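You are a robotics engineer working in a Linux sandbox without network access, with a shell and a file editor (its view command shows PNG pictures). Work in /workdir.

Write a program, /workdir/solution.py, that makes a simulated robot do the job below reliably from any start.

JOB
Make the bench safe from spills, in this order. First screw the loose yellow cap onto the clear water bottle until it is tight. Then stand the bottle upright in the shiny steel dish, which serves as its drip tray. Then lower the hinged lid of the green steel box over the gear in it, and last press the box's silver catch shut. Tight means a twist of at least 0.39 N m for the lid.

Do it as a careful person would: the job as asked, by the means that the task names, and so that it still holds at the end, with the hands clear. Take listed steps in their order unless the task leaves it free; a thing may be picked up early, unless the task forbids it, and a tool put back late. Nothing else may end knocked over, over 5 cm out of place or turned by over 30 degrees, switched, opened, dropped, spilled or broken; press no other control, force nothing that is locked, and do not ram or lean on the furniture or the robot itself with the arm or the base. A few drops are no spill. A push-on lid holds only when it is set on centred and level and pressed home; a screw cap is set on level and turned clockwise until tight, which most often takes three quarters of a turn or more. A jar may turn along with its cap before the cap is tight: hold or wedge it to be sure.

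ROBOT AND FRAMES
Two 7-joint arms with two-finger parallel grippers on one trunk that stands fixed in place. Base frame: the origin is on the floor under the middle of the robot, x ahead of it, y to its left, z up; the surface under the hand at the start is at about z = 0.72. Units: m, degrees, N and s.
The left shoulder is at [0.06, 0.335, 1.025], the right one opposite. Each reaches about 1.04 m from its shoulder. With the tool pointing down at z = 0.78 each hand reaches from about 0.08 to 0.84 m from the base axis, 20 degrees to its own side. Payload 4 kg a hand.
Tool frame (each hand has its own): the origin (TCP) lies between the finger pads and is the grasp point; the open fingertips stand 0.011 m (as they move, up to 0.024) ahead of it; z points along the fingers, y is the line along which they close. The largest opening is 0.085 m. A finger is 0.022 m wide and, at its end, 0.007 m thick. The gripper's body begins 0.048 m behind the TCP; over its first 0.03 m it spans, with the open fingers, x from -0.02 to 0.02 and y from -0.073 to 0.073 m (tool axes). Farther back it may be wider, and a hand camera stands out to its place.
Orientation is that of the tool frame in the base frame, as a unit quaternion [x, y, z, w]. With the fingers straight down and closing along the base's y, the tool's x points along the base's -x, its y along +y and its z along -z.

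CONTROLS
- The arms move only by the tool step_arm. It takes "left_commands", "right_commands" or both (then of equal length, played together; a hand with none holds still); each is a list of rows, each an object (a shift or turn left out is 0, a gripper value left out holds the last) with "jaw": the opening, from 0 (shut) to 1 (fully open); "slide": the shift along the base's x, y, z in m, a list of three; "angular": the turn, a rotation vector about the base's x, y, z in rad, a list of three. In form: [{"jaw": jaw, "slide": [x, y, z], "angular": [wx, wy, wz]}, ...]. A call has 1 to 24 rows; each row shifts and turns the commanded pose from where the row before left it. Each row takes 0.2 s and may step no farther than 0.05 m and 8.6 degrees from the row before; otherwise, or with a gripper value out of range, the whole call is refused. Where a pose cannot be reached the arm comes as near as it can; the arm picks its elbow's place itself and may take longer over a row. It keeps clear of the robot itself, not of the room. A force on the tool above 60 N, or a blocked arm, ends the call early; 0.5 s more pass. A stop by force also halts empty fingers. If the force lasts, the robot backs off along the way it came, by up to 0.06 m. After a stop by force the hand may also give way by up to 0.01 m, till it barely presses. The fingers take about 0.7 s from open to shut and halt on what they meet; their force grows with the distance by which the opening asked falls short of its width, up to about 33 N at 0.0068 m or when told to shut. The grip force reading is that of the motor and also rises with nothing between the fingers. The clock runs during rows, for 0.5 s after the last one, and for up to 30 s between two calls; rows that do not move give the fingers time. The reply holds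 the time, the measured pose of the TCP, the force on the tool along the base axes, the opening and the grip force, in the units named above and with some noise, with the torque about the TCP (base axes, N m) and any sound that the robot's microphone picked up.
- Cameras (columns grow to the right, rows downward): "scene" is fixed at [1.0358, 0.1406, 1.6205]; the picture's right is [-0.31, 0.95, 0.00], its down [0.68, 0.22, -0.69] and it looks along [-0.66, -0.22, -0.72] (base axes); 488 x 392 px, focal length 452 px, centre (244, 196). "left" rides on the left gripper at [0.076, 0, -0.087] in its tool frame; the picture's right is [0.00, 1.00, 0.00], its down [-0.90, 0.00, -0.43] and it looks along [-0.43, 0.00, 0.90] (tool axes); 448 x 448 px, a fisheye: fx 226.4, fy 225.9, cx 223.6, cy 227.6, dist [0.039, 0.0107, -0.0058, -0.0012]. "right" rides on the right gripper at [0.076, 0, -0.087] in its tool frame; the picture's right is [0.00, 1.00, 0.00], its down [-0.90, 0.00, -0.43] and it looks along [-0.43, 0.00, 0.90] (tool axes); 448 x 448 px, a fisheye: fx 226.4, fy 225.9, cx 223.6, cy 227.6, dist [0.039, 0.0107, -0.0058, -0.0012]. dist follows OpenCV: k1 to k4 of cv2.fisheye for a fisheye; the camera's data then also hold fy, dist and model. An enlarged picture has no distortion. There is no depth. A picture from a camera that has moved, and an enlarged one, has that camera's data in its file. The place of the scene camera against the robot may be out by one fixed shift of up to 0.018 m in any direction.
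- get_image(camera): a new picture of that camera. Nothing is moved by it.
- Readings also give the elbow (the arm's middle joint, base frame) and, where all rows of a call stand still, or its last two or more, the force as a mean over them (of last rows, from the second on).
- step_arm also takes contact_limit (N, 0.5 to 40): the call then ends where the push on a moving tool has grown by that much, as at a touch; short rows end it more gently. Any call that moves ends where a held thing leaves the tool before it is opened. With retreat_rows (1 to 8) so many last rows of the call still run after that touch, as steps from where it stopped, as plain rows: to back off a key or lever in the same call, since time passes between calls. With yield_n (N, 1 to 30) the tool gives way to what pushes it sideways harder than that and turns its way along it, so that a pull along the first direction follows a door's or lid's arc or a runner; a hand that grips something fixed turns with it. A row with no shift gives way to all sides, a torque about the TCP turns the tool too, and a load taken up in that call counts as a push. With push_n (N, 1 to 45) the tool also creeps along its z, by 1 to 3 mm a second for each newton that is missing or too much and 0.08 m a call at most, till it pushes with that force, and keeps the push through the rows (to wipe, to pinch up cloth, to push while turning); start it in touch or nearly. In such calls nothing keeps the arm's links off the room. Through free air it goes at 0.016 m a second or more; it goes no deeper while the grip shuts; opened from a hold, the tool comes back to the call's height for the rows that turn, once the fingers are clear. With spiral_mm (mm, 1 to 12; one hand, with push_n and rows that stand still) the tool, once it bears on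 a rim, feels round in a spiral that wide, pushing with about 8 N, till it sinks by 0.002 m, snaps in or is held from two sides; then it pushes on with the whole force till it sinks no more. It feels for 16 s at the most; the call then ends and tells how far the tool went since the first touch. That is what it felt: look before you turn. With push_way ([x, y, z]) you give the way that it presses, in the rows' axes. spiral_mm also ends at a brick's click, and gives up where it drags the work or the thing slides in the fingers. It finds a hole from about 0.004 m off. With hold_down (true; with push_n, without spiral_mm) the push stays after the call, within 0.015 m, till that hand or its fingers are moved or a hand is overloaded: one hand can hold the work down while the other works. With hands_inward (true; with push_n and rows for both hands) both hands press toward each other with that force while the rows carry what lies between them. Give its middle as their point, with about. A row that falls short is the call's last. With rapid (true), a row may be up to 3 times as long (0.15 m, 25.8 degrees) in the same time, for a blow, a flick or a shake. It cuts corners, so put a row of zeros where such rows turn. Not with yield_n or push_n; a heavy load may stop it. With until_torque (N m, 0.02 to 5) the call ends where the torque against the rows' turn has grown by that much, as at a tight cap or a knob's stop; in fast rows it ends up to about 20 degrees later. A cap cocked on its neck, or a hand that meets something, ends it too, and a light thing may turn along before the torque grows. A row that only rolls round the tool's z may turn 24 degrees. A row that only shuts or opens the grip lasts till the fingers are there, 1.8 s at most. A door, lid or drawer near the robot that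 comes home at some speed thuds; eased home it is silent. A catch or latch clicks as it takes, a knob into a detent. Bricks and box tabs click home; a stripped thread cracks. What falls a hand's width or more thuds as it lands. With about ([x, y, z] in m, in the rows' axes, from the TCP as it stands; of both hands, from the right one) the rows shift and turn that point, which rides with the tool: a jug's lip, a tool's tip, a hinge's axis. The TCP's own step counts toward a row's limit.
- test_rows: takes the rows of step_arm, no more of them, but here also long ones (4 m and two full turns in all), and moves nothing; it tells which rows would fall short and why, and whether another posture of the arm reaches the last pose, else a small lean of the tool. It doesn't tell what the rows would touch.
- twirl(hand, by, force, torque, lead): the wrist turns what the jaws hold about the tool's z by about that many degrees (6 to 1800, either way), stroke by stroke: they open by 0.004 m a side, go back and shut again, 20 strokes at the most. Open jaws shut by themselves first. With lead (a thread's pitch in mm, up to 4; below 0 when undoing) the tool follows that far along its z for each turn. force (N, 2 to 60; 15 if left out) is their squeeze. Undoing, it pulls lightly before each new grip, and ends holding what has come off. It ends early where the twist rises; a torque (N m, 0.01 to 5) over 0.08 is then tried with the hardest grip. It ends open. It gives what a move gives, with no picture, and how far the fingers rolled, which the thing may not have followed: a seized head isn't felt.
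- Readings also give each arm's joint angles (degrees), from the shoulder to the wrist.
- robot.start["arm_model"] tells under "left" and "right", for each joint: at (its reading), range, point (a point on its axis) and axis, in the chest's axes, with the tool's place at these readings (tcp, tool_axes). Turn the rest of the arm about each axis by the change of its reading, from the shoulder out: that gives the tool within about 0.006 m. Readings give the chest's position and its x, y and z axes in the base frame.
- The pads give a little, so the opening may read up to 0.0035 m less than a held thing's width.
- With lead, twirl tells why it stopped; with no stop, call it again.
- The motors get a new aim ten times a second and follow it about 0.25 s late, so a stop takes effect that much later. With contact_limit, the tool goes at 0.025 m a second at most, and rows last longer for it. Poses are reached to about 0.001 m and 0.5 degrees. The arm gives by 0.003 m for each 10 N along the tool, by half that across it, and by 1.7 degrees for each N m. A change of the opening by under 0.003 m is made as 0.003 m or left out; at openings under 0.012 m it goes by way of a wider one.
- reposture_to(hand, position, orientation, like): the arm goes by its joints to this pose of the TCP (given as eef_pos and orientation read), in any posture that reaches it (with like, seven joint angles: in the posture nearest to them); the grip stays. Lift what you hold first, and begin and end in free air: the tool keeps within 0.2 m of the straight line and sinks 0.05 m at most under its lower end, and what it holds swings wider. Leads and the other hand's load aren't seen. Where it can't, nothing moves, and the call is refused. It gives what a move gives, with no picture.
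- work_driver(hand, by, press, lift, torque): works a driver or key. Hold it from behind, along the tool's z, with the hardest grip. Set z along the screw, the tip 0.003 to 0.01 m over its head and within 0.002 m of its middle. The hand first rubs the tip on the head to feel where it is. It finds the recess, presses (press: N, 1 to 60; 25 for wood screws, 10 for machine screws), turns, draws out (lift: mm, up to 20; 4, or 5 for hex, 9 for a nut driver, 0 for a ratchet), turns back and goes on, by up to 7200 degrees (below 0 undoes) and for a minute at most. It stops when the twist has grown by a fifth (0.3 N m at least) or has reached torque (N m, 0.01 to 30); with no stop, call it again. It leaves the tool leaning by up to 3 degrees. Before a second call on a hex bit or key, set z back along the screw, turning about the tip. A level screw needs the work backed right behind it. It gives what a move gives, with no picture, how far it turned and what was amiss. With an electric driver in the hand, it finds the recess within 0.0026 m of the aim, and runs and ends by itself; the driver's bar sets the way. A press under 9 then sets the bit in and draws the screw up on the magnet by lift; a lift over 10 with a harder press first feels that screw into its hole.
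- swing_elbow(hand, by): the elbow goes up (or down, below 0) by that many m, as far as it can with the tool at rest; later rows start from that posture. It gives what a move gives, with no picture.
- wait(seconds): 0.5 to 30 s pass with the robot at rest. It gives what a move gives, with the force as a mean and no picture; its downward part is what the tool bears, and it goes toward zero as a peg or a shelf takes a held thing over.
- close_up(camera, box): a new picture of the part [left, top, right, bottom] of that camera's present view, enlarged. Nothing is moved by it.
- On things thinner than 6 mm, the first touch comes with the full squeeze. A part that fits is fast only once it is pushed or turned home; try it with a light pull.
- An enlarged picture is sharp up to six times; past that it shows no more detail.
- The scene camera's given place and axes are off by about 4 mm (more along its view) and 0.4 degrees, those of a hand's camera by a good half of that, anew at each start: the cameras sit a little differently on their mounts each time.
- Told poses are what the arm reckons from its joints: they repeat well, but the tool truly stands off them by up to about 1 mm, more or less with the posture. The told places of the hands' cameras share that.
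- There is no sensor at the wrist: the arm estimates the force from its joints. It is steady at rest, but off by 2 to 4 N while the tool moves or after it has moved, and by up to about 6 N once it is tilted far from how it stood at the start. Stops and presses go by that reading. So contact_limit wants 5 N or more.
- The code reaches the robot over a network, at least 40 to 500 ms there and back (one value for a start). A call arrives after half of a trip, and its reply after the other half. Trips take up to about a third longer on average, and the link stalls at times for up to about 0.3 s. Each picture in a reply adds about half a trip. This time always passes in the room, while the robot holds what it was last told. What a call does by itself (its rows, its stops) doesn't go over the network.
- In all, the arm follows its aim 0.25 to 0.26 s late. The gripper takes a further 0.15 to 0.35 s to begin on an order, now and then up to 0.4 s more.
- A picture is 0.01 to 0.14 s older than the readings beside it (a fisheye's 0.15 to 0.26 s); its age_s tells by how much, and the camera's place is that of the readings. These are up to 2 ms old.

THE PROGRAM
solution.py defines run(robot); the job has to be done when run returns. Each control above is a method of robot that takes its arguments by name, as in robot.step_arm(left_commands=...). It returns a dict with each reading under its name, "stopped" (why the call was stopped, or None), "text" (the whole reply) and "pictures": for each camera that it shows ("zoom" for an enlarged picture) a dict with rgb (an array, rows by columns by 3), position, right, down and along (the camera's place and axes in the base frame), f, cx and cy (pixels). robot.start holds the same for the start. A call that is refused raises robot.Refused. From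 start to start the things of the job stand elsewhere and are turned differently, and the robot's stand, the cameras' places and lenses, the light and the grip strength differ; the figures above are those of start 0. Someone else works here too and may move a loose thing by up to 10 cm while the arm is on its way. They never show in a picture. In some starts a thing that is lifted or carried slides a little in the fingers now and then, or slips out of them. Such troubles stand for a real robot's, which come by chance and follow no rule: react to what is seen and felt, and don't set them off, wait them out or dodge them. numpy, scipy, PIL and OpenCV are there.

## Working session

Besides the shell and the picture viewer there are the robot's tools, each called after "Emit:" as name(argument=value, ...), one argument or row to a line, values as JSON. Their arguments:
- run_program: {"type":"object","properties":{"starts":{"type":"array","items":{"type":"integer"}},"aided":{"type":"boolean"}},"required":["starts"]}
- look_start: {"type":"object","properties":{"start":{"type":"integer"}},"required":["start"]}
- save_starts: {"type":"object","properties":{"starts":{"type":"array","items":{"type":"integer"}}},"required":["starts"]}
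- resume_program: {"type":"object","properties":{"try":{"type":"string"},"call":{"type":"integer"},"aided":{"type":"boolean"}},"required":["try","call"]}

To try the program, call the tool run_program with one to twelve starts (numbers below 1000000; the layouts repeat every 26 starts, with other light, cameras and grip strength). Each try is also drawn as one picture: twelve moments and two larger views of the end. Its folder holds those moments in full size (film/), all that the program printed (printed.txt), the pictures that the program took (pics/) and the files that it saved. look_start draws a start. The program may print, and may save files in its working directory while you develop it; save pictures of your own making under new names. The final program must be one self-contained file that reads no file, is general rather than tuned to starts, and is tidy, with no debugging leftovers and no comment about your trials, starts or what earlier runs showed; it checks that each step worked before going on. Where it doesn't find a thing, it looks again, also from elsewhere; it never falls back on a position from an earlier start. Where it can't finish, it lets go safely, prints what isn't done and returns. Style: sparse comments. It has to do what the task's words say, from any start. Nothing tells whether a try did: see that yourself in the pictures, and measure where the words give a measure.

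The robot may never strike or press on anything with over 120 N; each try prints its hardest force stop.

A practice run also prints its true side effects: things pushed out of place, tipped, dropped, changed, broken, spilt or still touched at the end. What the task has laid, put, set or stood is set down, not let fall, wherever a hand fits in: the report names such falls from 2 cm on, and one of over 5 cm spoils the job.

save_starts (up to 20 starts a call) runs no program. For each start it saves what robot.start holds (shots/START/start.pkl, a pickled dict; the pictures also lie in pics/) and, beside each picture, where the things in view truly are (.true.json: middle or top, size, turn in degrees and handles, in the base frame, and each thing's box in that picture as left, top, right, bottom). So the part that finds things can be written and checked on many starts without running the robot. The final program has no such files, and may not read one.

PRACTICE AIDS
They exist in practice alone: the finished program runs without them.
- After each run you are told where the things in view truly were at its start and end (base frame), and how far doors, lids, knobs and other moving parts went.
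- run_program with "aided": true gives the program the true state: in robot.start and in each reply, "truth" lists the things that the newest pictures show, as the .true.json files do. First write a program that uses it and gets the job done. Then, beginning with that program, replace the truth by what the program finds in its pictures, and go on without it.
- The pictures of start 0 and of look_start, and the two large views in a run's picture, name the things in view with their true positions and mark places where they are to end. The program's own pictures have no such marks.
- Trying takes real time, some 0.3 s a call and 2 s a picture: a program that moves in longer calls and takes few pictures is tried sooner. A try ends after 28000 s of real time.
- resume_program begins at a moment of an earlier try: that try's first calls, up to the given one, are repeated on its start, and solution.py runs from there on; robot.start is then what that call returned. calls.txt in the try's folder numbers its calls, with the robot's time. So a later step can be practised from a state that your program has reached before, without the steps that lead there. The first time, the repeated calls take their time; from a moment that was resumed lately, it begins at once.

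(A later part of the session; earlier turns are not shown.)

```bash
cd /workdir; ls; ls dev runs | head -80; wc -l dev/*.py; cat build.sh
```

```text
__pycache__
build.sh
dev
mont.py
pics
runs
shots
show.py
solution.py
start0
tab.py
dev:
base.py
e1.py
e2.py
e3.py
e4.py
e5.py
e6.py
e7.py
e8.py
job.py
kin.py
lg.py
lidgeo.py
logger.py
m1.py
m2.py
p1.py
st.py
t1.py
t2.py
t3.py
t4.py
t5.py
t6.py
t7.py
tv.py
util.py
vision.py

runs:
003_start0
004_start0
005_start0
006_start0
007_start0
008_start0
009_start0
010_start0
011_start0
012_start0
013_start0
014_start1
014_start8
015_start1
015_start8
016_start1
016_start2
017_start10
017_start2
017_start3
017_start4
017_start5
017_start6
017_start7
017_start9
018_start11
018_start12
   78 dev/base.py
   24 dev/e1.py
   21 dev/e2.py
   39 dev/e3.py
   12 dev/e4.py
   13 dev/e5.py
   14 dev/e6.py
   43 dev/e7.py
   17 dev/e8.py
  683 dev/job.py
   35 dev/kin.py
   13 dev/lg.py
   14 dev/lidgeo.py
   43 dev/logger.py
   17 dev/m1.py
   27 dev/m2.py
  153 dev/p1.py
   11 dev/st.py
    8 dev/t1.py
   12 dev/t2.py
   12 dev/t3.py
   24 dev/t4.py
   14 dev/t5.py
   36 dev/t6.py
   15 dev/t7.py
   24 dev/tv.py
   22 dev/util.py
  341 dev/vision.py
 1765 total
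#!/bin/sh
cd /workdir
if [ "$1" = final ]; then cat dev/vision.py dev/job.py > solution.py; else cat dev/vision.py dev/job.py dev/logger.py > solution.py; fi
python3 -m py_compile solution.py && wc -l solution.py
```

```bash
cd /workdir; cat dev/vision.py
```

```text
"""Cap the water bottle, stand it in the steel dish, then shut and latch the green box."""
import cv2
import numpy as np
from scipy.optimize import least_squares
from scipy.spatial.transform import Rotation as Rot

TABLE = 0.72
UP = np.array([0.0, 0.0, 1.0])

# Sizes of the things; heights are above their own foot.
CAP_R, CAP_H = 0.016, 0.013
CAP_PROFILE = [(0.0159, -0.0065), (0.0155, 0.0038), (0.0145, 0.006)]
RING_R, RING_H, RING_Z = 0.0157, 0.005, 0.1995
BOTTLE_R, LABEL_Z = 0.032, (0.0645, 0.1125)
GRIP_Z = 0.115
CAP_TIGHT, CAP_SEATED, CAP_ON_RIM = 0.0105, 0.0135, 0.020   # the cap's middle above the neck ring
DISH_R, DISH_H, DISH_FLOOR = 0.074, 0.042, 0.014
# The box's frame lies in the middle of its hinge, with x pointing to the back.
BOX_H, BOX_DEPTH, BOX_HALF = 0.070, 0.161, 0.117
LID_OPEN, TAB_REACH, TAB_END = 105.0, 0.175, 0.084
CATCH_X = -0.169

GRID_STEP = 0.002
GRID = np.stack(np.meshgrid(np.arange(0.24, 1.0, GRID_STEP), np.arange(-0.64, 0.5, GRID_STEP),
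                            indexing="ij"), -1)


def unit(v):
    return v / (np.linalg.norm(v, axis=-1, keepdims=True) + 1e-12)


def at_height(p, z):
    return np.array([p[0], p[1], z])


def about_z(degrees):
    return Rot.from_euler("z", degrees, degrees=True)


def placed(pose, points):
    """Points of a thing in the base frame; a pose is a position followed by a rotation vector."""
    return pose[:3] + Rot.from_rotvec(pose[3:]).apply(points)


def level(position, yaw=0.0):
    return np.r_[position, 0.0, 0.0, np.radians(yaw)]


# ---------------------------------------------------------------- pictures

def project(pic, points):
    d = np.asarray(points, float) - pic["position"]
    x, y, z = d @ pic["right"], d @ pic["down"], d @ pic["along"]
    if pic.get("model") == "fisheye":
        r = np.hypot(x, y) + 1e-12
        t = np.minimum(np.arctan2(r, z), 1.5)
        scale = t * np.polyval([*pic["dist"][::-1], 1.0], t * t) / r
    else:
        scale = 1.0 / np.maximum(z, 1e-3)
    return np.stack([pic["cx"] + pic["f"] * x * scale, pic["cy"] + pic.get("fy", pic["f"]) * y * scale], -1)


def inside(pic, uv, margin=2):
    h, w = pic["rgb"].shape[:2]
    ok = (uv[..., 0] > margin) & (uv[..., 0] < w - margin) & (uv[..., 1] > margin) & (uv[..., 1] < h - margin)
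    if pic.get("model") == "fisheye":
        ok &= np.hypot(uv[..., 0] - pic["cx"], uv[..., 1] - pic["cy"]) < 1.12 * pic["f"] - margin
    return ok


def sample(image, uv):
    uv = uv.astype(np.float32)
    return cv2.remap(image, uv[..., 0], uv[..., 1], cv2.INTER_LINEAR, borderMode=cv2.BORDER_REPLICATE)


def channels(pic):
    return cv2.split(cv2.GaussianBlur(pic["rgb"].astype(np.float32), (0, 0), 0.6))


def yellow(pic):
    r, g, b = channels(pic)
    return np.clip((np.minimum(r, 1.3 * g) - b - 2 * np.maximum(g - r, 0)) / (r + 30) / 0.55, 0, 1.2)


def green(pic):
    r, g, b = channels(pic)
    return np.clip((g - np.maximum(r, b)) / (g + 30) / 0.3, 0, 1.2)


def olive(pic):
    r, g, b = channels(pic)
    tint = np.clip((g - b - 2 * np.maximum(r - g, 0) - np.maximum(g - 1.5 * r, 0)) / (g + 12) / 0.25, 0, 1)
    return tint * np.clip((230 - g) / 50, 0, 1)


def not_olive(pic):
    return 1 - olive(pic)


def warmth(pic):
    r, g, b = channels(pic)
    return (r - b) / (r + b + 30)


def brightness(pic):
    return np.log(sum(channels(pic)) / 3 + 20)


# ---------------------------------------------------------------- searching the bench

def top_view(pic, image, z):
    """The image laid onto the plane at height z, and where it has data."""
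    uv = project(pic, np.dstack([GRID, np.full(GRID.shape[:2], z)]))
    return sample(image, uv), inside(pic, uv)


def band_mean(image, inner, outer, bearing=0.0, spread=np.pi):
    n = int(outer / GRID_STEP) + 1
    i, j = np.mgrid[-n:n + 1, -n:n + 1] * GRID_STEP
    r = np.hypot(i, j)
    sector = np.cos(np.arctan2(j, i) - bearing) >= np.cos(spread)
    kernel = ((r >= inner) & (r <= outer) & sector).astype(np.float32)
    return cv2.filter2D(image.astype(np.float32), -1, kernel / kernel.sum())


def cap_score(pic, z):
    y, seen = top_view(pic, np.minimum(yellow(pic), 1), z)
    y *= seen
    sectors = np.sort([band_mean(y, 0.004, 0.015, k * np.pi / 4, np.pi / 8) for k in range(8)], 0)
    return (sectors[:3].mean(0) - 1.5 * band_mean(y, 0.027, 0.035)).clip(0)


def ring_score(pic):
    y, seen = top_view(pic, np.sqrt(np.clip(yellow(pic) - 0.1, 0, 0.6)), TABLE + RING_Z)
    y *= seen
    sectors = np.sort([band_mean(y, 0.011, 0.017, k * np.pi / 4, np.pi / 8) for k in range(8)], 0)
    return (sectors[1:4].mean(0) - 0.4 * band_mean(y, 0, 0.005) - 0.7 * band_mean(y, 0.025, 0.031)).clip(0)


def dish_score(pic):
    """A round rim of the right size about a floor that is neither bluer nor much darker than the mat."""
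    image, seen = top_view(pic, brightness(pic), TABLE + DISH_H)
    gx, gy = np.gradient(cv2.GaussianBlur(image, (0, 0), 1.0))
    weight = seen / (gx * gx + gy * gy + 0.04 ** 2)
    n = int(DISH_R / GRID_STEP) + 4
    i, j = np.mgrid[-n:n + 1, -n:n + 1]
    band = np.abs(np.hypot(i, j) * GRID_STEP - DISH_R) < 0.004
    angle = 2 * np.arctan2(j, i)
    rim = sum(cv2.filter2D((part * weight).astype(np.float32), -1, (wave * band / band.sum()).astype(np.float32))
              for part, wave in ((gx * gx - gy * gy, np.cos(angle)), (2 * gx * gy, np.sin(angle))))
    tint, _ = top_view(pic, np.clip(warmth(pic), -0.15, 0.1), TABLE + DISH_H * 0.7)
    warmer, lighter = (band_mean(v, 0, 0.06) - band_mean(v, 0.085, 0.1) for v in (tint, image))
    return rim.clip(0) * np.clip(1 + warmer / 0.025, 0, 1) * np.clip(2 + lighter / 0.2, 0, 1)


def bare_mat(pic):
    """Where the bench shows nothing but its grey mat."""
    smooth = cv2.GaussianBlur(pic["rgb"].astype(np.float32), (0, 0), 2)
    colour, seen = top_view(pic, np.log(smooth + 15), TABLE)
    off = colour - np.median(colour[seen], 0)
    return seen & (np.ptp(off, axis=-1) < 0.12) & (np.abs(off.mean(-1)) < 0.5)


def peaks(score, z, least, near=None, within=0.14, count=3):
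    """The best places of a score over the bench."""
    score = score.copy()
    if near is not None:
        score[np.linalg.norm(GRID - near[:2], axis=-1) > within] = 0
    found = []
    while len(found) < count and score.max() > least:
        xy = GRID[np.unravel_index(score.argmax(), score.shape)]
        found.append(at_height(xy, z))
        score[np.linalg.norm(GRID - xy, axis=-1) < 0.03] = 0
    return found


# ---------------------------------------------------------------- outlines
# An outline gives, for an eye in the thing's own frame, edge points with their directions along and outward.

def circle(radius, z, angles, axial):
    radial = np.c_[np.cos(angles), np.sin(angles), 0 * angles]
    return np.stack([radius * radial + z * UP, np.cross(UP, radial), radial + axial * UP], 1)


def line(a, b, outward, count=14):
    a, b = np.array(a, float), np.array(b, float)
    return np.array([[a + s * (b - a), unit(b - a), outward] for s in np.linspace(0.05, 0.95, count)])


def round_thing(profile, sector=(0, 180)):
    """The silhouette of a turned shape, given by (radius, height) from the bottom up; sector counts from the eye."""
    profile = np.array(profile)
    walls = np.r_[[[0, -1]], unit(np.diff(profile, axis=0)[:, ::-1] * [1, -1]), [[0, 1]]]
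    off = np.radians(np.arange(sector[0] + 2.5, sector[1], 5))
    off = np.r_[-off, off]

    def outline(eye):
        bearing, away = np.arctan2(eye[1], eye[0]), np.hypot(eye[0], eye[1])
        parts = []
        for (r, z), below, above in zip(profile, walls, walls[1:]):
            sight = np.c_[away * np.cos(off) - r, np.full(len(off), eye[2] - z)]
            radial, axial = below + above
            parts.append(circle(r, z, bearing + off[(sight @ below > 0) != (sight @ above > 0)], axial / radial))
        if away > 2 * abs(eye[2]):
            (r, low), (_, high) = profile[0], profile[-1]
            for a in bearing + np.arccos(min(1.0, r / away)) * np.array([-1, 1]):
                out = np.array([np.cos(a), np.sin(a), 0])
                parts.append(line(r * out + low * UP, r * out + high * UP, out, 5))
        return np.concatenate(parts)
    return outline


cap_outline = round_thing(CAP_PROFILE)
cap_top_outline = round_thing(CAP_PROFILE, sector=(85, 180))
ring_outline = round_thing([(RING_R, -RING_H / 2), (RING_R, RING_H / 2)], sector=(0, 105))


def label_outline(eye):
    """The label's green borders, about the place where the bottle is gripped."""
    angles = np.arctan2(eye[1], eye[0]) + np.radians(np.arange(-60, 61, 4))
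    parts = [circle(BOTTLE_R, z - GRIP_Z, angles, 0) for z in LABEL_Z]
    parts[0][:, 2], parts[1][:, 2] = -UP, UP
    return np.concatenate(parts)


def dish_outline(eye):
    return circle(DISH_R, 0.0, np.radians(np.arange(0, 360, 4)), 0)


def box_outline(lid_angle):
    def outline(eye):
        t = np.radians(lid_angle)
        e = np.array([-np.cos(t), 0, np.sin(t)])
        side, back = np.array([0.0, 1, 0]), np.array([1.0, 0, 0])
        shut = lid_angle < 1
        top = 0.003 * UP if shut else 0 * UP
        front = -BOX_DEPTH * back + (top if eye[0] > -BOX_DEPTH else -BOX_H * UP)
        parts = [line(front - BOX_HALF * side, front + BOX_HALF * side, -back, 24)]
        for s in (-1, 1):
            edge = s * BOX_HALF * side + (top if s * eye[1] < BOX_HALF else -BOX_H * UP)
            parts.append(line(edge, edge - BOX_DEPTH * back, s * side))
            if not shut:
                parts.append(line(s * BOX_HALF * side, s * BOX_HALF * side + BOX_DEPTH * e, s * side))
        if shut:
            parts.append(line(top - 0.002 * back - BOX_HALF * side, top - 0.002 * back + BOX_HALF * side, back))
        else:
            parts.append(line(0.1625 * e - BOX_HALF * side, 0.1625 * e + 0.035 * side, e, 20))
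        return np.concatenate(parts)
    return outline


def tongue_outline(eye):
    """The part of the shut catch that lies over the lid, about the catch's pivot."""
    sides = [line((0.0095, w, 0), (0.0175, w, 0), (0, np.sign(w), 0), 10) for w in (-0.005, 0.005)]
    return np.concatenate([*sides, line((0.021, -0.002, 0), (0.021, 0.002, 0), (1, 0, 0), 4)])


def edge_normals(pic, outline, pose):
    turn = Rot.from_rotvec(pose[3:])
    edges = outline(turn.inv().apply(pic["position"] - pose[:3]))
    points = placed(pose, edges[:, 0])
    uv = project(pic, points)
    along = unit(project(pic, points + 1e-4 * turn.apply(edges[:, 1])) - uv)
    normal = along[:, ::-1] * [1, -1]
    normal *= np.sign(np.sum(normal * (project(pic, points + 1e-4 * turn.apply(edges[:, 2])) - uv), 1))[:, None]
    nudged = project(pic, points + 1e-4 * unit(np.cross(points - pic["position"], turn.apply(edges[:, 1]))))
    scale = np.abs(np.sum((nudged - uv) * normal, 1)) / 1e-4
    keep = inside(pic, uv, 5)
    return edges[keep, 0], uv[keep], along[keep], normal[keep], scale[keep], len(edges)


def fit(pics, feature, outline, start, sigma, reaches, contrast=0.3, either_way=False):
    """Pulls an outline onto the edges in the pictures; gives the pose and the share of it that was found.

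    sigma tells how far the pose may be off in the thing's own axes, reaches how far to search in each round."""
    images = [feature(pic) for pic in pics]
    sigma = np.array(sigma, float)
    free = np.flatnonzero(sigma)
    steps = np.linspace(-1.25, 1.25, 51)
    x, share = np.zeros(len(free)), 0.0

    def pose_of(x):
        change = np.zeros(6)
        change[free] = x * sigma[free]
        return np.r_[placed(start, change[:3]), (Rot.from_rotvec(start[3:]) * Rot.from_rotvec(change[3:])).as_rotvec()]

    for reach in reaches:
        found, total = [], 0
        for pic, image in zip(pics, images):
            points, uv, along, normal, scale, count = edge_normals(pic, outline, pose_of(x))
            total += count
            if len(points) == 0:
                continue
            span = np.maximum(reach * scale, 3.0)[:, None]
            track = uv[:, None] + (span * steps)[..., None] * normal[:, None]
            profile = np.mean([sample(image, track + k * 0.2 * span[..., None] * along[:, None])
                               for k in (-1, -0.5, 0, 0.5, 1)], 0)
            drop = profile[:, :-10] - profile[:, 10:]
            slope = sum(profile[:, 5 - k:46 - k] - profile[:, 5 + k:46 + k] for k in range(1, 6))
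            if either_way:
                drop, slope = np.abs(drop), np.abs(slope)
            best = (slope * (1 - 0.3 * steps[5:-5] ** 2)).argmax(1)
            weight = np.clip(drop[np.arange(len(best)), best] / contrast - 0.5, 0, 1)
            target = uv + span * steps[5 + best][:, None] * normal
            found.append((pic, points, normal / (0.15 * span), target, weight))
        if not found:
            return pose_of(x), 0.0
        weights = np.concatenate([f[4] for f in found])

        def misses(x):
            return np.concatenate([np.sum((project(pic, placed(pose_of(x), points)) - target) * normal, 1)
                                   for pic, points, normal, target, _ in found])

        def residuals(x):
            r = misses(x)
            return np.r_[0.4 * weights * np.sign(r) * np.sqrt(np.log1p(r * r)), x]

        x = least_squares(residuals, x, max_nfev=30).x
        share = np.sum((weights > 0.4) & (np.abs(misses(x)) < 2)) / total
    return pose_of(x), share


def search_box(pics, lid_angle):
    """A rough pose of the box: where its outline has olive inside and none outside."""
    images = [cv2.GaussianBlur(olive(pic), (0, 0), 1.5) for pic in pics]
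    mass = sum(band_mean(np.multiply(*top_view(pic, image, TABLE + BOX_H)), 0, 0.13)
               for pic, image in zip(pics, images))
    middle = GRID[np.unravel_index(mass.argmax(), mass.shape)]
    shifts = np.mgrid[-0.14:0.141:0.01, -0.12:0.121:0.01, 0:1].reshape(3, -1).T
    best = (-np.inf, None)
    for yaw in range(-45, 46, 5):
        guess = level(at_height(middle, TABLE + BOX_H), yaw)
        score = 0
        for pic, image in zip(pics, images):
            edges = box_outline(lid_angle)(about_z(-yaw).apply(pic["position"] - guess[:3]))
            for way in (-1, 1):
                uv = project(pic, placed(guess, edges[:, 0] + way * 0.01 * edges[:, 2]) + shifts[:, None])
                score = score - way * (sample(image, uv) * inside(pic, uv)).mean(1)
        if score.max() > best[0]:
            best = (score.max(), level(guess[:3] + shifts[score.argmax()], yaw))
    return best[1]
```

```bash
cd /workdir; sed -n 1,420p dev/job.py
```

```text
# ---------------------------------------------------------------- the arms

SHOULDER = {"left": np.array([0.06, 0.335]), "right": np.array([0.06, -0.335])}
FULL_OPENING = 0.085
TIP_AHEAD = 0.0225
TOUCH_N = 6
HOLD_PITCH = 30
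HOLD_POSTURE = [-45, 58, -25, 100, -45, 50, -42]


class Setback(Exception):
    """A step went wrong in a way that letting go and looking again may mend."""


def tool(yaw, pitch=90):
    """Fingers pointing pitch degrees below the level, toward yaw, with the camera on the near side."""
    return about_z(yaw) * Rot.from_euler("y", pitch - 90, degrees=True) * Rot.from_quat([0, 1, 0, 0])


def heading(rot):
    """The yaw of a tool, counted within the turn that the left wrist can make."""
    y = rot.apply([0, 1, 0])
    return (np.degrees(np.arctan2(-y[0], y[1])) + 45) % 360 - 45


def toward(yaw):
    return about_z(yaw).apply([1.0, 0, 0])


def apart(a, b):
    return np.linalg.norm(np.asarray(a)[..., :2] - np.asarray(b)[..., :2], axis=-1)


def from_segment(points, a, b):
    points, a, b = np.asarray(points)[..., :2], np.asarray(a)[..., :2], np.asarray(b)[..., :2]
    s = np.clip(np.sum((points - a) * (b - a), -1) / (np.sum((b - a) ** 2, -1) + 1e-12), 0, 1)
    return np.linalg.norm(points - a - s[..., None] * (b - a), axis=-1)


def hold_yaw(place):
    """The way to point at the bottle that leaves the right wrist at an easy distance from its shoulder."""
    d = place[:2] - SHOULDER["right"]
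    reach, hand, wrist = np.linalg.norm(d), 0.27, 0.5
    cos = np.clip((reach ** 2 + hand ** 2 - wrist ** 2) / (2 * reach * hand), -0.3, np.cos(np.radians(35)))
    return np.degrees(np.arctan2(d[1], d[0]) + np.arccos(cos))


class Hand:
    def __init__(self, robot, name, readings):
        self.robot, self.name, self.readings = robot, name, readings
        self.lens_shift = np.zeros(3)

    @property
    def pos(self):
        return np.array(self.readings[self.name + "_eef_pos"], float)

    @property
    def rot(self):
        return Rot.from_quat(self.readings[self.name + "_orientation"])

    @property
    def width(self):
        return self.readings[self.name + "_width"]

    def call(self, control, **arguments):
        reply = getattr(self.robot, control)(**arguments)
        self.readings.update(reply)
        return reply

    def play(self, rows, **options):
        for i in range(0, len(rows), 24):
            stopped = self.call("step_arm", **{self.name + "_commands": rows[i:i + 24]}, **options)["stopped"]
            if stopped:
                return stopped
        return None

    def rows_through(self, poses, step, turn):
        rows, pos, rot = [], self.pos, self.rot
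        for goal, goal_rot in poses:
            yaw, goal_yaw = (heading(rot), heading(goal_rot)) if self.name == "left" else (0, 0)
            base = about_z(-yaw) * rot
            lean = (about_z(-goal_yaw) * goal_rot * base.inv()).as_rotvec()
            angle = np.degrees(np.linalg.norm(lean)) + abs(goal_yaw - yaw)
            n = int(np.ceil(max(1, np.linalg.norm(goal - pos) / step, angle / turn)))
            way = [about_z(yaw + (goal_yaw - yaw) * s) * Rot.from_rotvec(lean * s) * base
                   for s in np.linspace(0, 1, n + 1)]
            rows += [{"slide": ((goal - pos) / n).tolist(), "angular": (b * a.inv()).as_rotvec().tolist()}
                     for a, b in zip(way, way[1:])]
            pos, rot = goal, goal_rot
        return rows

    def follow(self, poses, step=0.04, turn=8, **options):
        stopped = self.play(self.rows_through(poses, step, turn), **options)
        if stopped:
            raise Setback(f"the {self.name} hand was {stopped}")
        goal, rot = poses[-1]
        if np.linalg.norm(goal - self.pos) > 0.006 or (rot * self.rot.inv()).magnitude() > 0.06:
            raise Setback(f"the {self.name} hand cannot reach {np.round(goal, 3)}")

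    def go(self, goal, rot=None, **options):
        self.follow([(np.array(goal, float), self.rot if rot is None else rot)], **options)

    def go_exactly(self, goal, rot, **options):
        for _ in range(3):
            self.go(goal, rot, **options)
            if np.linalg.norm(goal - self.pos) < 0.0006:
                break

    def rise(self, z, **options):
        if self.pos[2] < z - 0.003:
            self.go(at_height(self.pos, z), **options)

    def feel(self, goal, rot=None):
        """Creeps toward the goal; tells whether it touched something on the way."""
        rows = self.rows_through([(np.array(goal, float), self.rot if rot is None else rot)], 0.002, 8)
        return self.play(rows, contact_limit=TOUCH_N) is not None

    def open_to(self, width):
        self.play([{"jaw": min(1.0, width / FULL_OPENING)}])

    def reposture(self, goal, rot, like):
        reply = self.call("reposture_to", hand=self.name, position=[float(v) for v in goal],
                          orientation=rot.as_quat().tolist(), like=like)
        if reply["stopped"]:
            raise Setback(f"the {self.name} arm was {reply['stopped']}")

    def corrected(self, pic):
        pic = {k: np.asarray(v) if isinstance(v, list) else v for k, v in pic.items()}
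        return dict(pic, position=pic["position"] + self.rot.apply(self.lens_shift))

    def look(self):
        return self.corrected(self.robot.get_image(camera=self.name)["pictures"][self.name])

    def zoom(self, pic, place, radius):
        """An enlarged picture of a ball of this radius in the present view."""
        size = pic["rgb"].shape[0]
        half = int(np.clip(pic["f"] * radius / np.linalg.norm(place - pic["position"]), 38, size / 2 - 1))
        u, v = (int(c) for c in np.clip(project(pic, place), half, size - half))
        reply = self.robot.close_up(camera=self.name, box=[u - half, v - half, u + half, v + half])
        return self.corrected(reply["pictures"]["zoom"])


# ---------------------------------------------------------------- the job

LOOKOUT = {"left": ([0.48, 0.25, 1.12], tool(10, 80), [11, 12, 0, 84, 0, 74, 158]),
           "right": ([0.52, -0.38, 1.12], tool(-25, 80), [-5, 15, 0, 82, 0, 75, 160])}
VIEWPOINTS = [("left", *LOOKOUT["left"][:2]), ("right", *LOOKOUT["right"][:2]),
              ("left", [0.50, 0.04, 1.12], tool(-10, 80)), ("right", [0.60, -0.16, 1.12], tool(-5, 78)),
              ("right", [0.42, -0.20, 1.16], tool(-10, 90)), ("right", [0.66, -0.32, 1.10], tool(-25, 80)),
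              ("left", [0.62, 0.08, 1.10], tool(-10, 80)), ("left", [0.42, 0.15, 1.16], tool(0, 90))]
DISH_LOOKOUT = ([0.50, 0.0, 1.16], tool(-22, 76))
CLOSE_ROUNDS = [0.008, 0.004, 0.002, 0.0013]
LEFT_REACH = 0.63
CAPPING_YAW = 45
CARRY_Z = 1.0
TORQUE = 0.6
ATTEMPTS = 6


def lid_pose(box, angle):
    """The left hand with the lid's tab between its fingers, coming in from the side of the box."""
    t, pitch = np.radians([angle, np.interp(angle, [15, 45, LID_OPEN], [35, 42, 80])])
    along, normal = np.array([-np.cos(t), 0, np.sin(t)]), np.array([np.sin(t), 0, np.cos(t)])
    z = np.cos(pitch) * toward(-80) - np.sin(pitch) * UP
    y = unit(normal - z * (normal @ z))
    x = np.cross(y, z)
    corner = TAB_REACH * along + [0, TAB_END, 0]
    tcp = corner + np.interp(angle, [10, 60], [-0.0045, 0]) * x + 0.011 * y - (TIP_AHEAD - 0.014) * z
    return placed(box, tcp), Rot.from_rotvec(box[3:]) * Rot.from_matrix(np.c_[x, y, z])


def catch_pose(box, angle, z, gap=0.0):
    """Shut fingers beside the catch's tongue when that has turned by angle from open."""
    tcp = [CATCH_X, 0, 0] + 0.018 * toward(angle - 90) - (0.011 + gap) * toward(angle)
    return at_height(placed(box, tcp), z), tool(np.degrees(box[5]) + 90 + angle)


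class Job:
    def __init__(self, robot):
        readings = dict(robot.start)
        self.left, self.right = Hand(robot, "left", readings), Hand(robot, "right", readings)
        self.bottle = self.cap = self.dish = self.box = self.bare = None
        self.capped = False
        self.holding_bottle = self.holding_cap = False

    # ------------------------------------------------------------ looking

    def measure_ring(self, hand, pic, guess):
        ring = at_height(guess, guess[2] + RING_Z)
        pose, share = fit([hand.zoom(pic, ring, 0.04)], yellow, ring_outline, level(ring),
                          [0.008, 0.008, 0.008, 0, 0, 0], [0.012, *CLOSE_ROUNDS[:3], 0.002])
        return pose[:3] if share > 0.55 and abs(pose[2] - ring[2]) < 0.012 else None

    def measure_cap(self, hand, pic, guess, outline=cap_outline):
        pose, share = fit([hand.zoom(pic, guess, 0.035)], yellow, outline, level(guess),
                          [0.008, 0.008, 0.008, 0, 0, 0], [0.012, *CLOSE_ROUNDS[:3], 0.002])
        return pose[:3] if share > 0.7 and abs(pose[2] - guess[2]) < 0.016 else None

    def measure_bottle(self, hand, pic, guess):
        """The foot of the upright bottle near the guess, told by its neck ring or by the cap on it."""
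        if self.capped:
            top = self.measure_cap(hand, pic, guess + (RING_Z + CAP_SEATED) * UP, cap_top_outline)
        else:
            top = self.measure_ring(hand, pic, guess)
        return None if top is None else at_height(top, guess[2])

    def search_bottle(self, hand, pic):
        for self.capped in (False, True):
            score = cap_score(pic, TABLE + RING_Z + CAP_SEATED) - 0.5 if self.capped else ring_score(pic)
            for guess in peaks(score, TABLE, 0.17):
                foot = self.measure_bottle(hand, pic, guess) if apart(guess, pic["position"]) < 0.5 else None
                if foot is not None:
                    return foot
        self.capped = False
        return None

    def search_cap(self, hand, pic):
        z = TABLE + CAP_H / 2
        for guess in peaks(cap_score(pic, z), z, 0.7):
            cap = self.measure_cap(hand, pic, guess)
            if cap is not None:
                return at_height(cap, z)
        return None

    def measure_box(self, pics, lid_angle, guess=None):
        guess = search_box(pics, lid_angle) if guess is None else guess
        return fit(pics, olive, box_outline(lid_angle), guess, [0.02, 0.02, 0, 0, 0, 0.1], [0.02, 0.012, 0.007])

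    def to_lookout(self, hand):
        hand.rise(1.08)
        hand.reposture(*LOOKOUT[hand.name])

    def survey(self):
        """Finds the bottle, the cap, the dish and the box, from as many viewpoints as it takes."""
        self.bottle = self.cap = self.dish = self.box = None
        self.bare = np.zeros(GRID.shape[:2], bool)
        for hand in sorted((self.left, self.right), key=lambda h: -abs(h.pos[1])):
            self.to_lookout(hand)
        rims = []
        for name, position, rot in VIEWPOINTS:
            hand, other = (self.left, self.right) if name == "left" else (self.right, self.left)
            if apart(other.pos, position) < 0.33:
                other.go(*LOOKOUT[other.name][:2])
            hand.go(position, rot)
            pic = hand.look()
            self.bare |= bare_mat(pic)
            rims.append(dish_score(pic))
            if self.bottle is None:
                self.bottle = self.search_bottle(hand, pic)
            if self.cap is None and not self.capped:
                self.cap = self.search_cap(hand, pic)
            if self.box is None and name == "left":
                box, share = self.measure_box([pic], LID_OPEN)
                self.box = box if share > 0.5 else None
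            if len(rims) >= 4:
                self.dish = next(iter(peaks(np.sort(rims, 0)[-2:].mean(0), TABLE + DISH_FLOOR, 0.42)), None)
                found = {"bottle": self.bottle, "cap": self.bottle if self.capped else self.cap,
                         "dish": self.dish, "box": self.box}
                missing = [thing for thing, place in found.items() if place is None]
                if not missing:
                    return
        raise Setback("cannot find the " + " or the ".join(missing))

    def from_box(self, points):
        """How far points lie from the box and from the space under its open lid."""
        local = (np.asarray(points)[..., :2] - self.box[:2]) @ about_z(np.degrees(self.box[5])).as_matrix()[:2, :2]
        return np.linalg.norm((np.abs(local - [-0.065, 0]) - [0.11, BOX_HALF]).clip(0), axis=-1)

    def from_clutter(self):
        """A map of the distance to the nearest thing on the bench other than the bottle and the cap."""
        bare = self.bare | (apart(GRID, self.bottle) < 0.06)
        if self.cap is not None:
            bare |= apart(GRID, self.cap) < 0.03
        bare = cv2.morphologyEx(bare.astype(np.uint8), cv2.MORPH_CLOSE, np.ones((4, 4), np.uint8))
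        room = cv2.distanceTransform(bare, cv2.DIST_L2, 5) * GRID_STEP
        return np.minimum.reduce([room, apart(GRID, self.dish) - DISH_R, self.from_box(GRID)])

    # ------------------------------------------------------------ the bottle

    def grip_bottle(self):
        """Comes in from the side by stages, looking at each whether the bottle still stands there."""
        right = self.right
        if apart(self.left.pos, self.bottle) < 0.35:
            self.left.go(*LOOKOUT["left"][:2])
        yaw = hold_yaw(self.bottle)
        rot = tool(yaw, HOLD_PITCH)
        right.reposture(self.bottle + (GRIP_Z + 0.27) * UP - 0.11 * toward(yaw), rot, HOLD_POSTURE)
        for back, up in ((0.11, 0.2), (0.11, 0.12), (0.11, 0.04), (0.075, 0.035), (0.045, 0.035)):
            right.go(self.bottle + (GRIP_Z + up) * UP - back * toward(yaw), rot, step=0.03)
            foot = self.measure_bottle(right, right.look(), self.bottle)
            if foot is None or apart(foot, self.bottle) > (0.015 if up > 0.1 else 0.008):
                raise Setback("the bottle is no longer where it stood")
            if up > 0.1:
                self.bottle = foot
        right.go(self.bottle + GRIP_Z * UP, rot, step=0.015)
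        self.shut_on_bottle()

    def shut_on_bottle(self):
        right = self.right
        right.open_to(0)
        if not 0.05 < right.width < 0.07:
            raise Setback("the fingers missed the bottle")
        self.holding_bottle = True
        self.bottle = at_height(right.pos, self.bottle[2])
        label = self.measure_label(0)
        if label is not None:
            right.lens_shift += right.rot.inv().apply(self.bottle + GRIP_Z * UP - label[:3])

    def measure_label(self, tilt):
        right = self.right
        upright = right.rot * tool(0, HOLD_PITCH).inv()
        pic = right.zoom(right.look(), right.pos - 0.03 * UP, 0.058)
        pose, share = fit([pic], green, label_outline, np.r_[right.pos, upright.as_rotvec()],
                          [0.003, 0.003, 0.012, 0, tilt, 0], [0.022, 0.012, 0.005, 0.002], contrast=0.2)
        return pose if share > 0.55 else None

    def bottle_in_hand(self):
        """The foot and the attitude of the held bottle, as it now sits in the fingers."""
        right = self.right
        if right.width < 0.05:
            self.holding_bottle = False
            raise Setback("the bottle slipped out of the fingers")
        label = self.measure_label(0.15)
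        if label is None:
            return right.pos - GRIP_Z * UP, right.rot * tool(0, HOLD_PITCH).inv()
        return placed(label, -GRIP_Z * UP), Rot.from_rotvec(label[3:])

    def carry_bottle(self, foot_goal, yaw, step):
        """Takes the bottle's foot to the goal, standing it upright on the way."""
        right = self.right
        foot, attitude = self.bottle_in_hand()
        turn = about_z(yaw) * attitude.inv()
        right.go(foot_goal + turn.apply(right.pos - foot), turn * right.rot, step=step, turn=3)

    def lower_bottle(self, floor):
        """Lowers the bottle till it stands; gives how far above the floor that was."""
        right = self.right
        self.carry_bottle(floor + 0.008 * UP, heading(right.rot), 0.008)
        foot, _ = self.bottle_in_hand()
        hang = right.pos[2] - foot[2]
        right.feel(at_height(right.pos, floor[2] + hang - 0.008))
        return right.pos[2] - hang - floor[2]

    def work_spot(self):
        """The nearest bare place where the left hand gets at both the neck and the cap, and how high to carry."""
        room = self.from_clutter()
        spots, spot_room = GRID[::5, ::5].reshape(-1, 2), room[::5, ::5].ravel()
        way = self.bottle[:2] + np.linspace(0, 1, 40)[:, None, None] * (spots - self.bottle[:2])
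        cells = np.rint((way - GRID[0, 0]) / GRID_STEP).astype(int).clip(0, np.array(room.shape) - 1)
        way_room = room[cells[..., 0], cells[..., 1]]
        blocked = way_room.min(0) < min(BOTTLE_R + 0.008, way_room[0, 0] - 0.003)
        cost = apart(spots, self.bottle) + 20 * (BOTTLE_R + 0.018 - spot_room).clip(0)
        cost += 20 * ((apart(spots, SHOULDER["left"]) - LEFT_REACH).clip(0) + (0.1 - self.from_box(spots)).clip(0)
                      + (0.37 - spots[:, 0]).clip(0) + (spots[:, 1] - 0.02).clip(0))
        if not self.capped:
            blocked |= from_segment(self.cap, self.bottle[:2], spots) < BOTTLE_R + CAP_R + 0.01
            arms = np.array([from_segment(self.cap, p, p - 0.3 * toward(hold_yaw(p))[:2]) for p in spots])
            cost += 20 * (0.13 - arms).clip(0)
        best = np.argmin(cost + 0.15 * blocked)
        return at_height(spots[best], TABLE), DISH_H + 0.025 if blocked[best] else 0.015

    def move_to_work_spot(self):
        right = self.right
        spot, lift = self.work_spot()
        if apart(spot, self.bottle) < 0.012:
            return
        right.go(right.pos + lift * UP, step=0.008)
        start, stages = self.bottle, int(np.ceil(apart(spot, self.bottle) / 0.08))
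        for s in np.linspace(0, 1, stages + 1)[1:]:
            place = start + s * (spot - start)
            self.carry_bottle(place + lift * UP, hold_yaw(place), 0.012)
        if abs(self.lower_bottle(spot)) > 0.007:
            raise Setback("the bottle does not stand on the bare bench")
        self.bottle = spot
        self.release_bottle()
        right.go(spot + GRIP_Z * UP, tool(hold_yaw(spot), HOLD_PITCH), step=0.008, turn=3)
        self.shut_on_bottle()

    def release_bottle(self):
        self.right.open_to(2 * BOTTLE_R + 0.004)
        self.right.open_to(FULL_OPENING)
        self.holding_bottle = False

    def back_off_bottle(self):
        right = self.right
        right.go(right.pos - 0.1 * toward(heading(right.rot)) + 0.04 * UP, step=0.02)

    # ------------------------------------------------------------ the cap

    def measure_neck(self):
        """The middle of the neck ring. Two views half a turn apart also tell how the left camera sits."""
        left, seen = self.left, []
        for yaw in (CAPPING_YAW + 180, CAPPING_YAW):
            left.go(at_height(self.bottle, CARRY_Z), tool(yaw))
            ring = self.bottle + RING_Z * UP
            pic = left.zoom(left.look(), ring, 0.032)
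            pose, share = fit([pic], yellow, ring_outline, level(ring), [0.01, 0.01, 0.01, 0, 0, 0],
                              [0.012, *CLOSE_ROUNDS])
            if share < 0.5:
                raise Setback("cannot make out the bottle's neck")
            seen.append((pose[:3], left.rot))
        neck = at_height(np.mean([p for p, _ in seen], 0), TABLE + RING_Z)
        left.lens_shift += np.mean([rot.inv().apply(neck - p) for p, rot in seen], 0)
        return neck

    def pick_yaw(self):
        """The turn of the left hand that keeps its fingers, knuckles and camera clearest of other things."""
        room, cap = self.from_clutter(), self.cap
        wrist = self.bottle - 0.3 * toward(heading(self.right.rot))

        def clearance(yaw):
            fingers = [cap + s * 0.033 * toward(yaw + 90) for s in (-1, 1)]
            body = [cap - 0.085 * toward(yaw)] + [cap + s * 0.055 * toward(yaw + 90) for s in (-1, 1)]
            low = min(room[tuple(np.rint((p[:2] - GRID[0, 0]) / GRID_STEP).astype(int).clip(0, room.shape[0] - 1))]
                      for p in fingers)
            high = min((from_segment(body, self.bottle, wrist) - 0.07).min(), (self.from_box(body) - 0.02).min())
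            return min(low - 0.012, 0.015) * 3 + min(high, 0.06)
```

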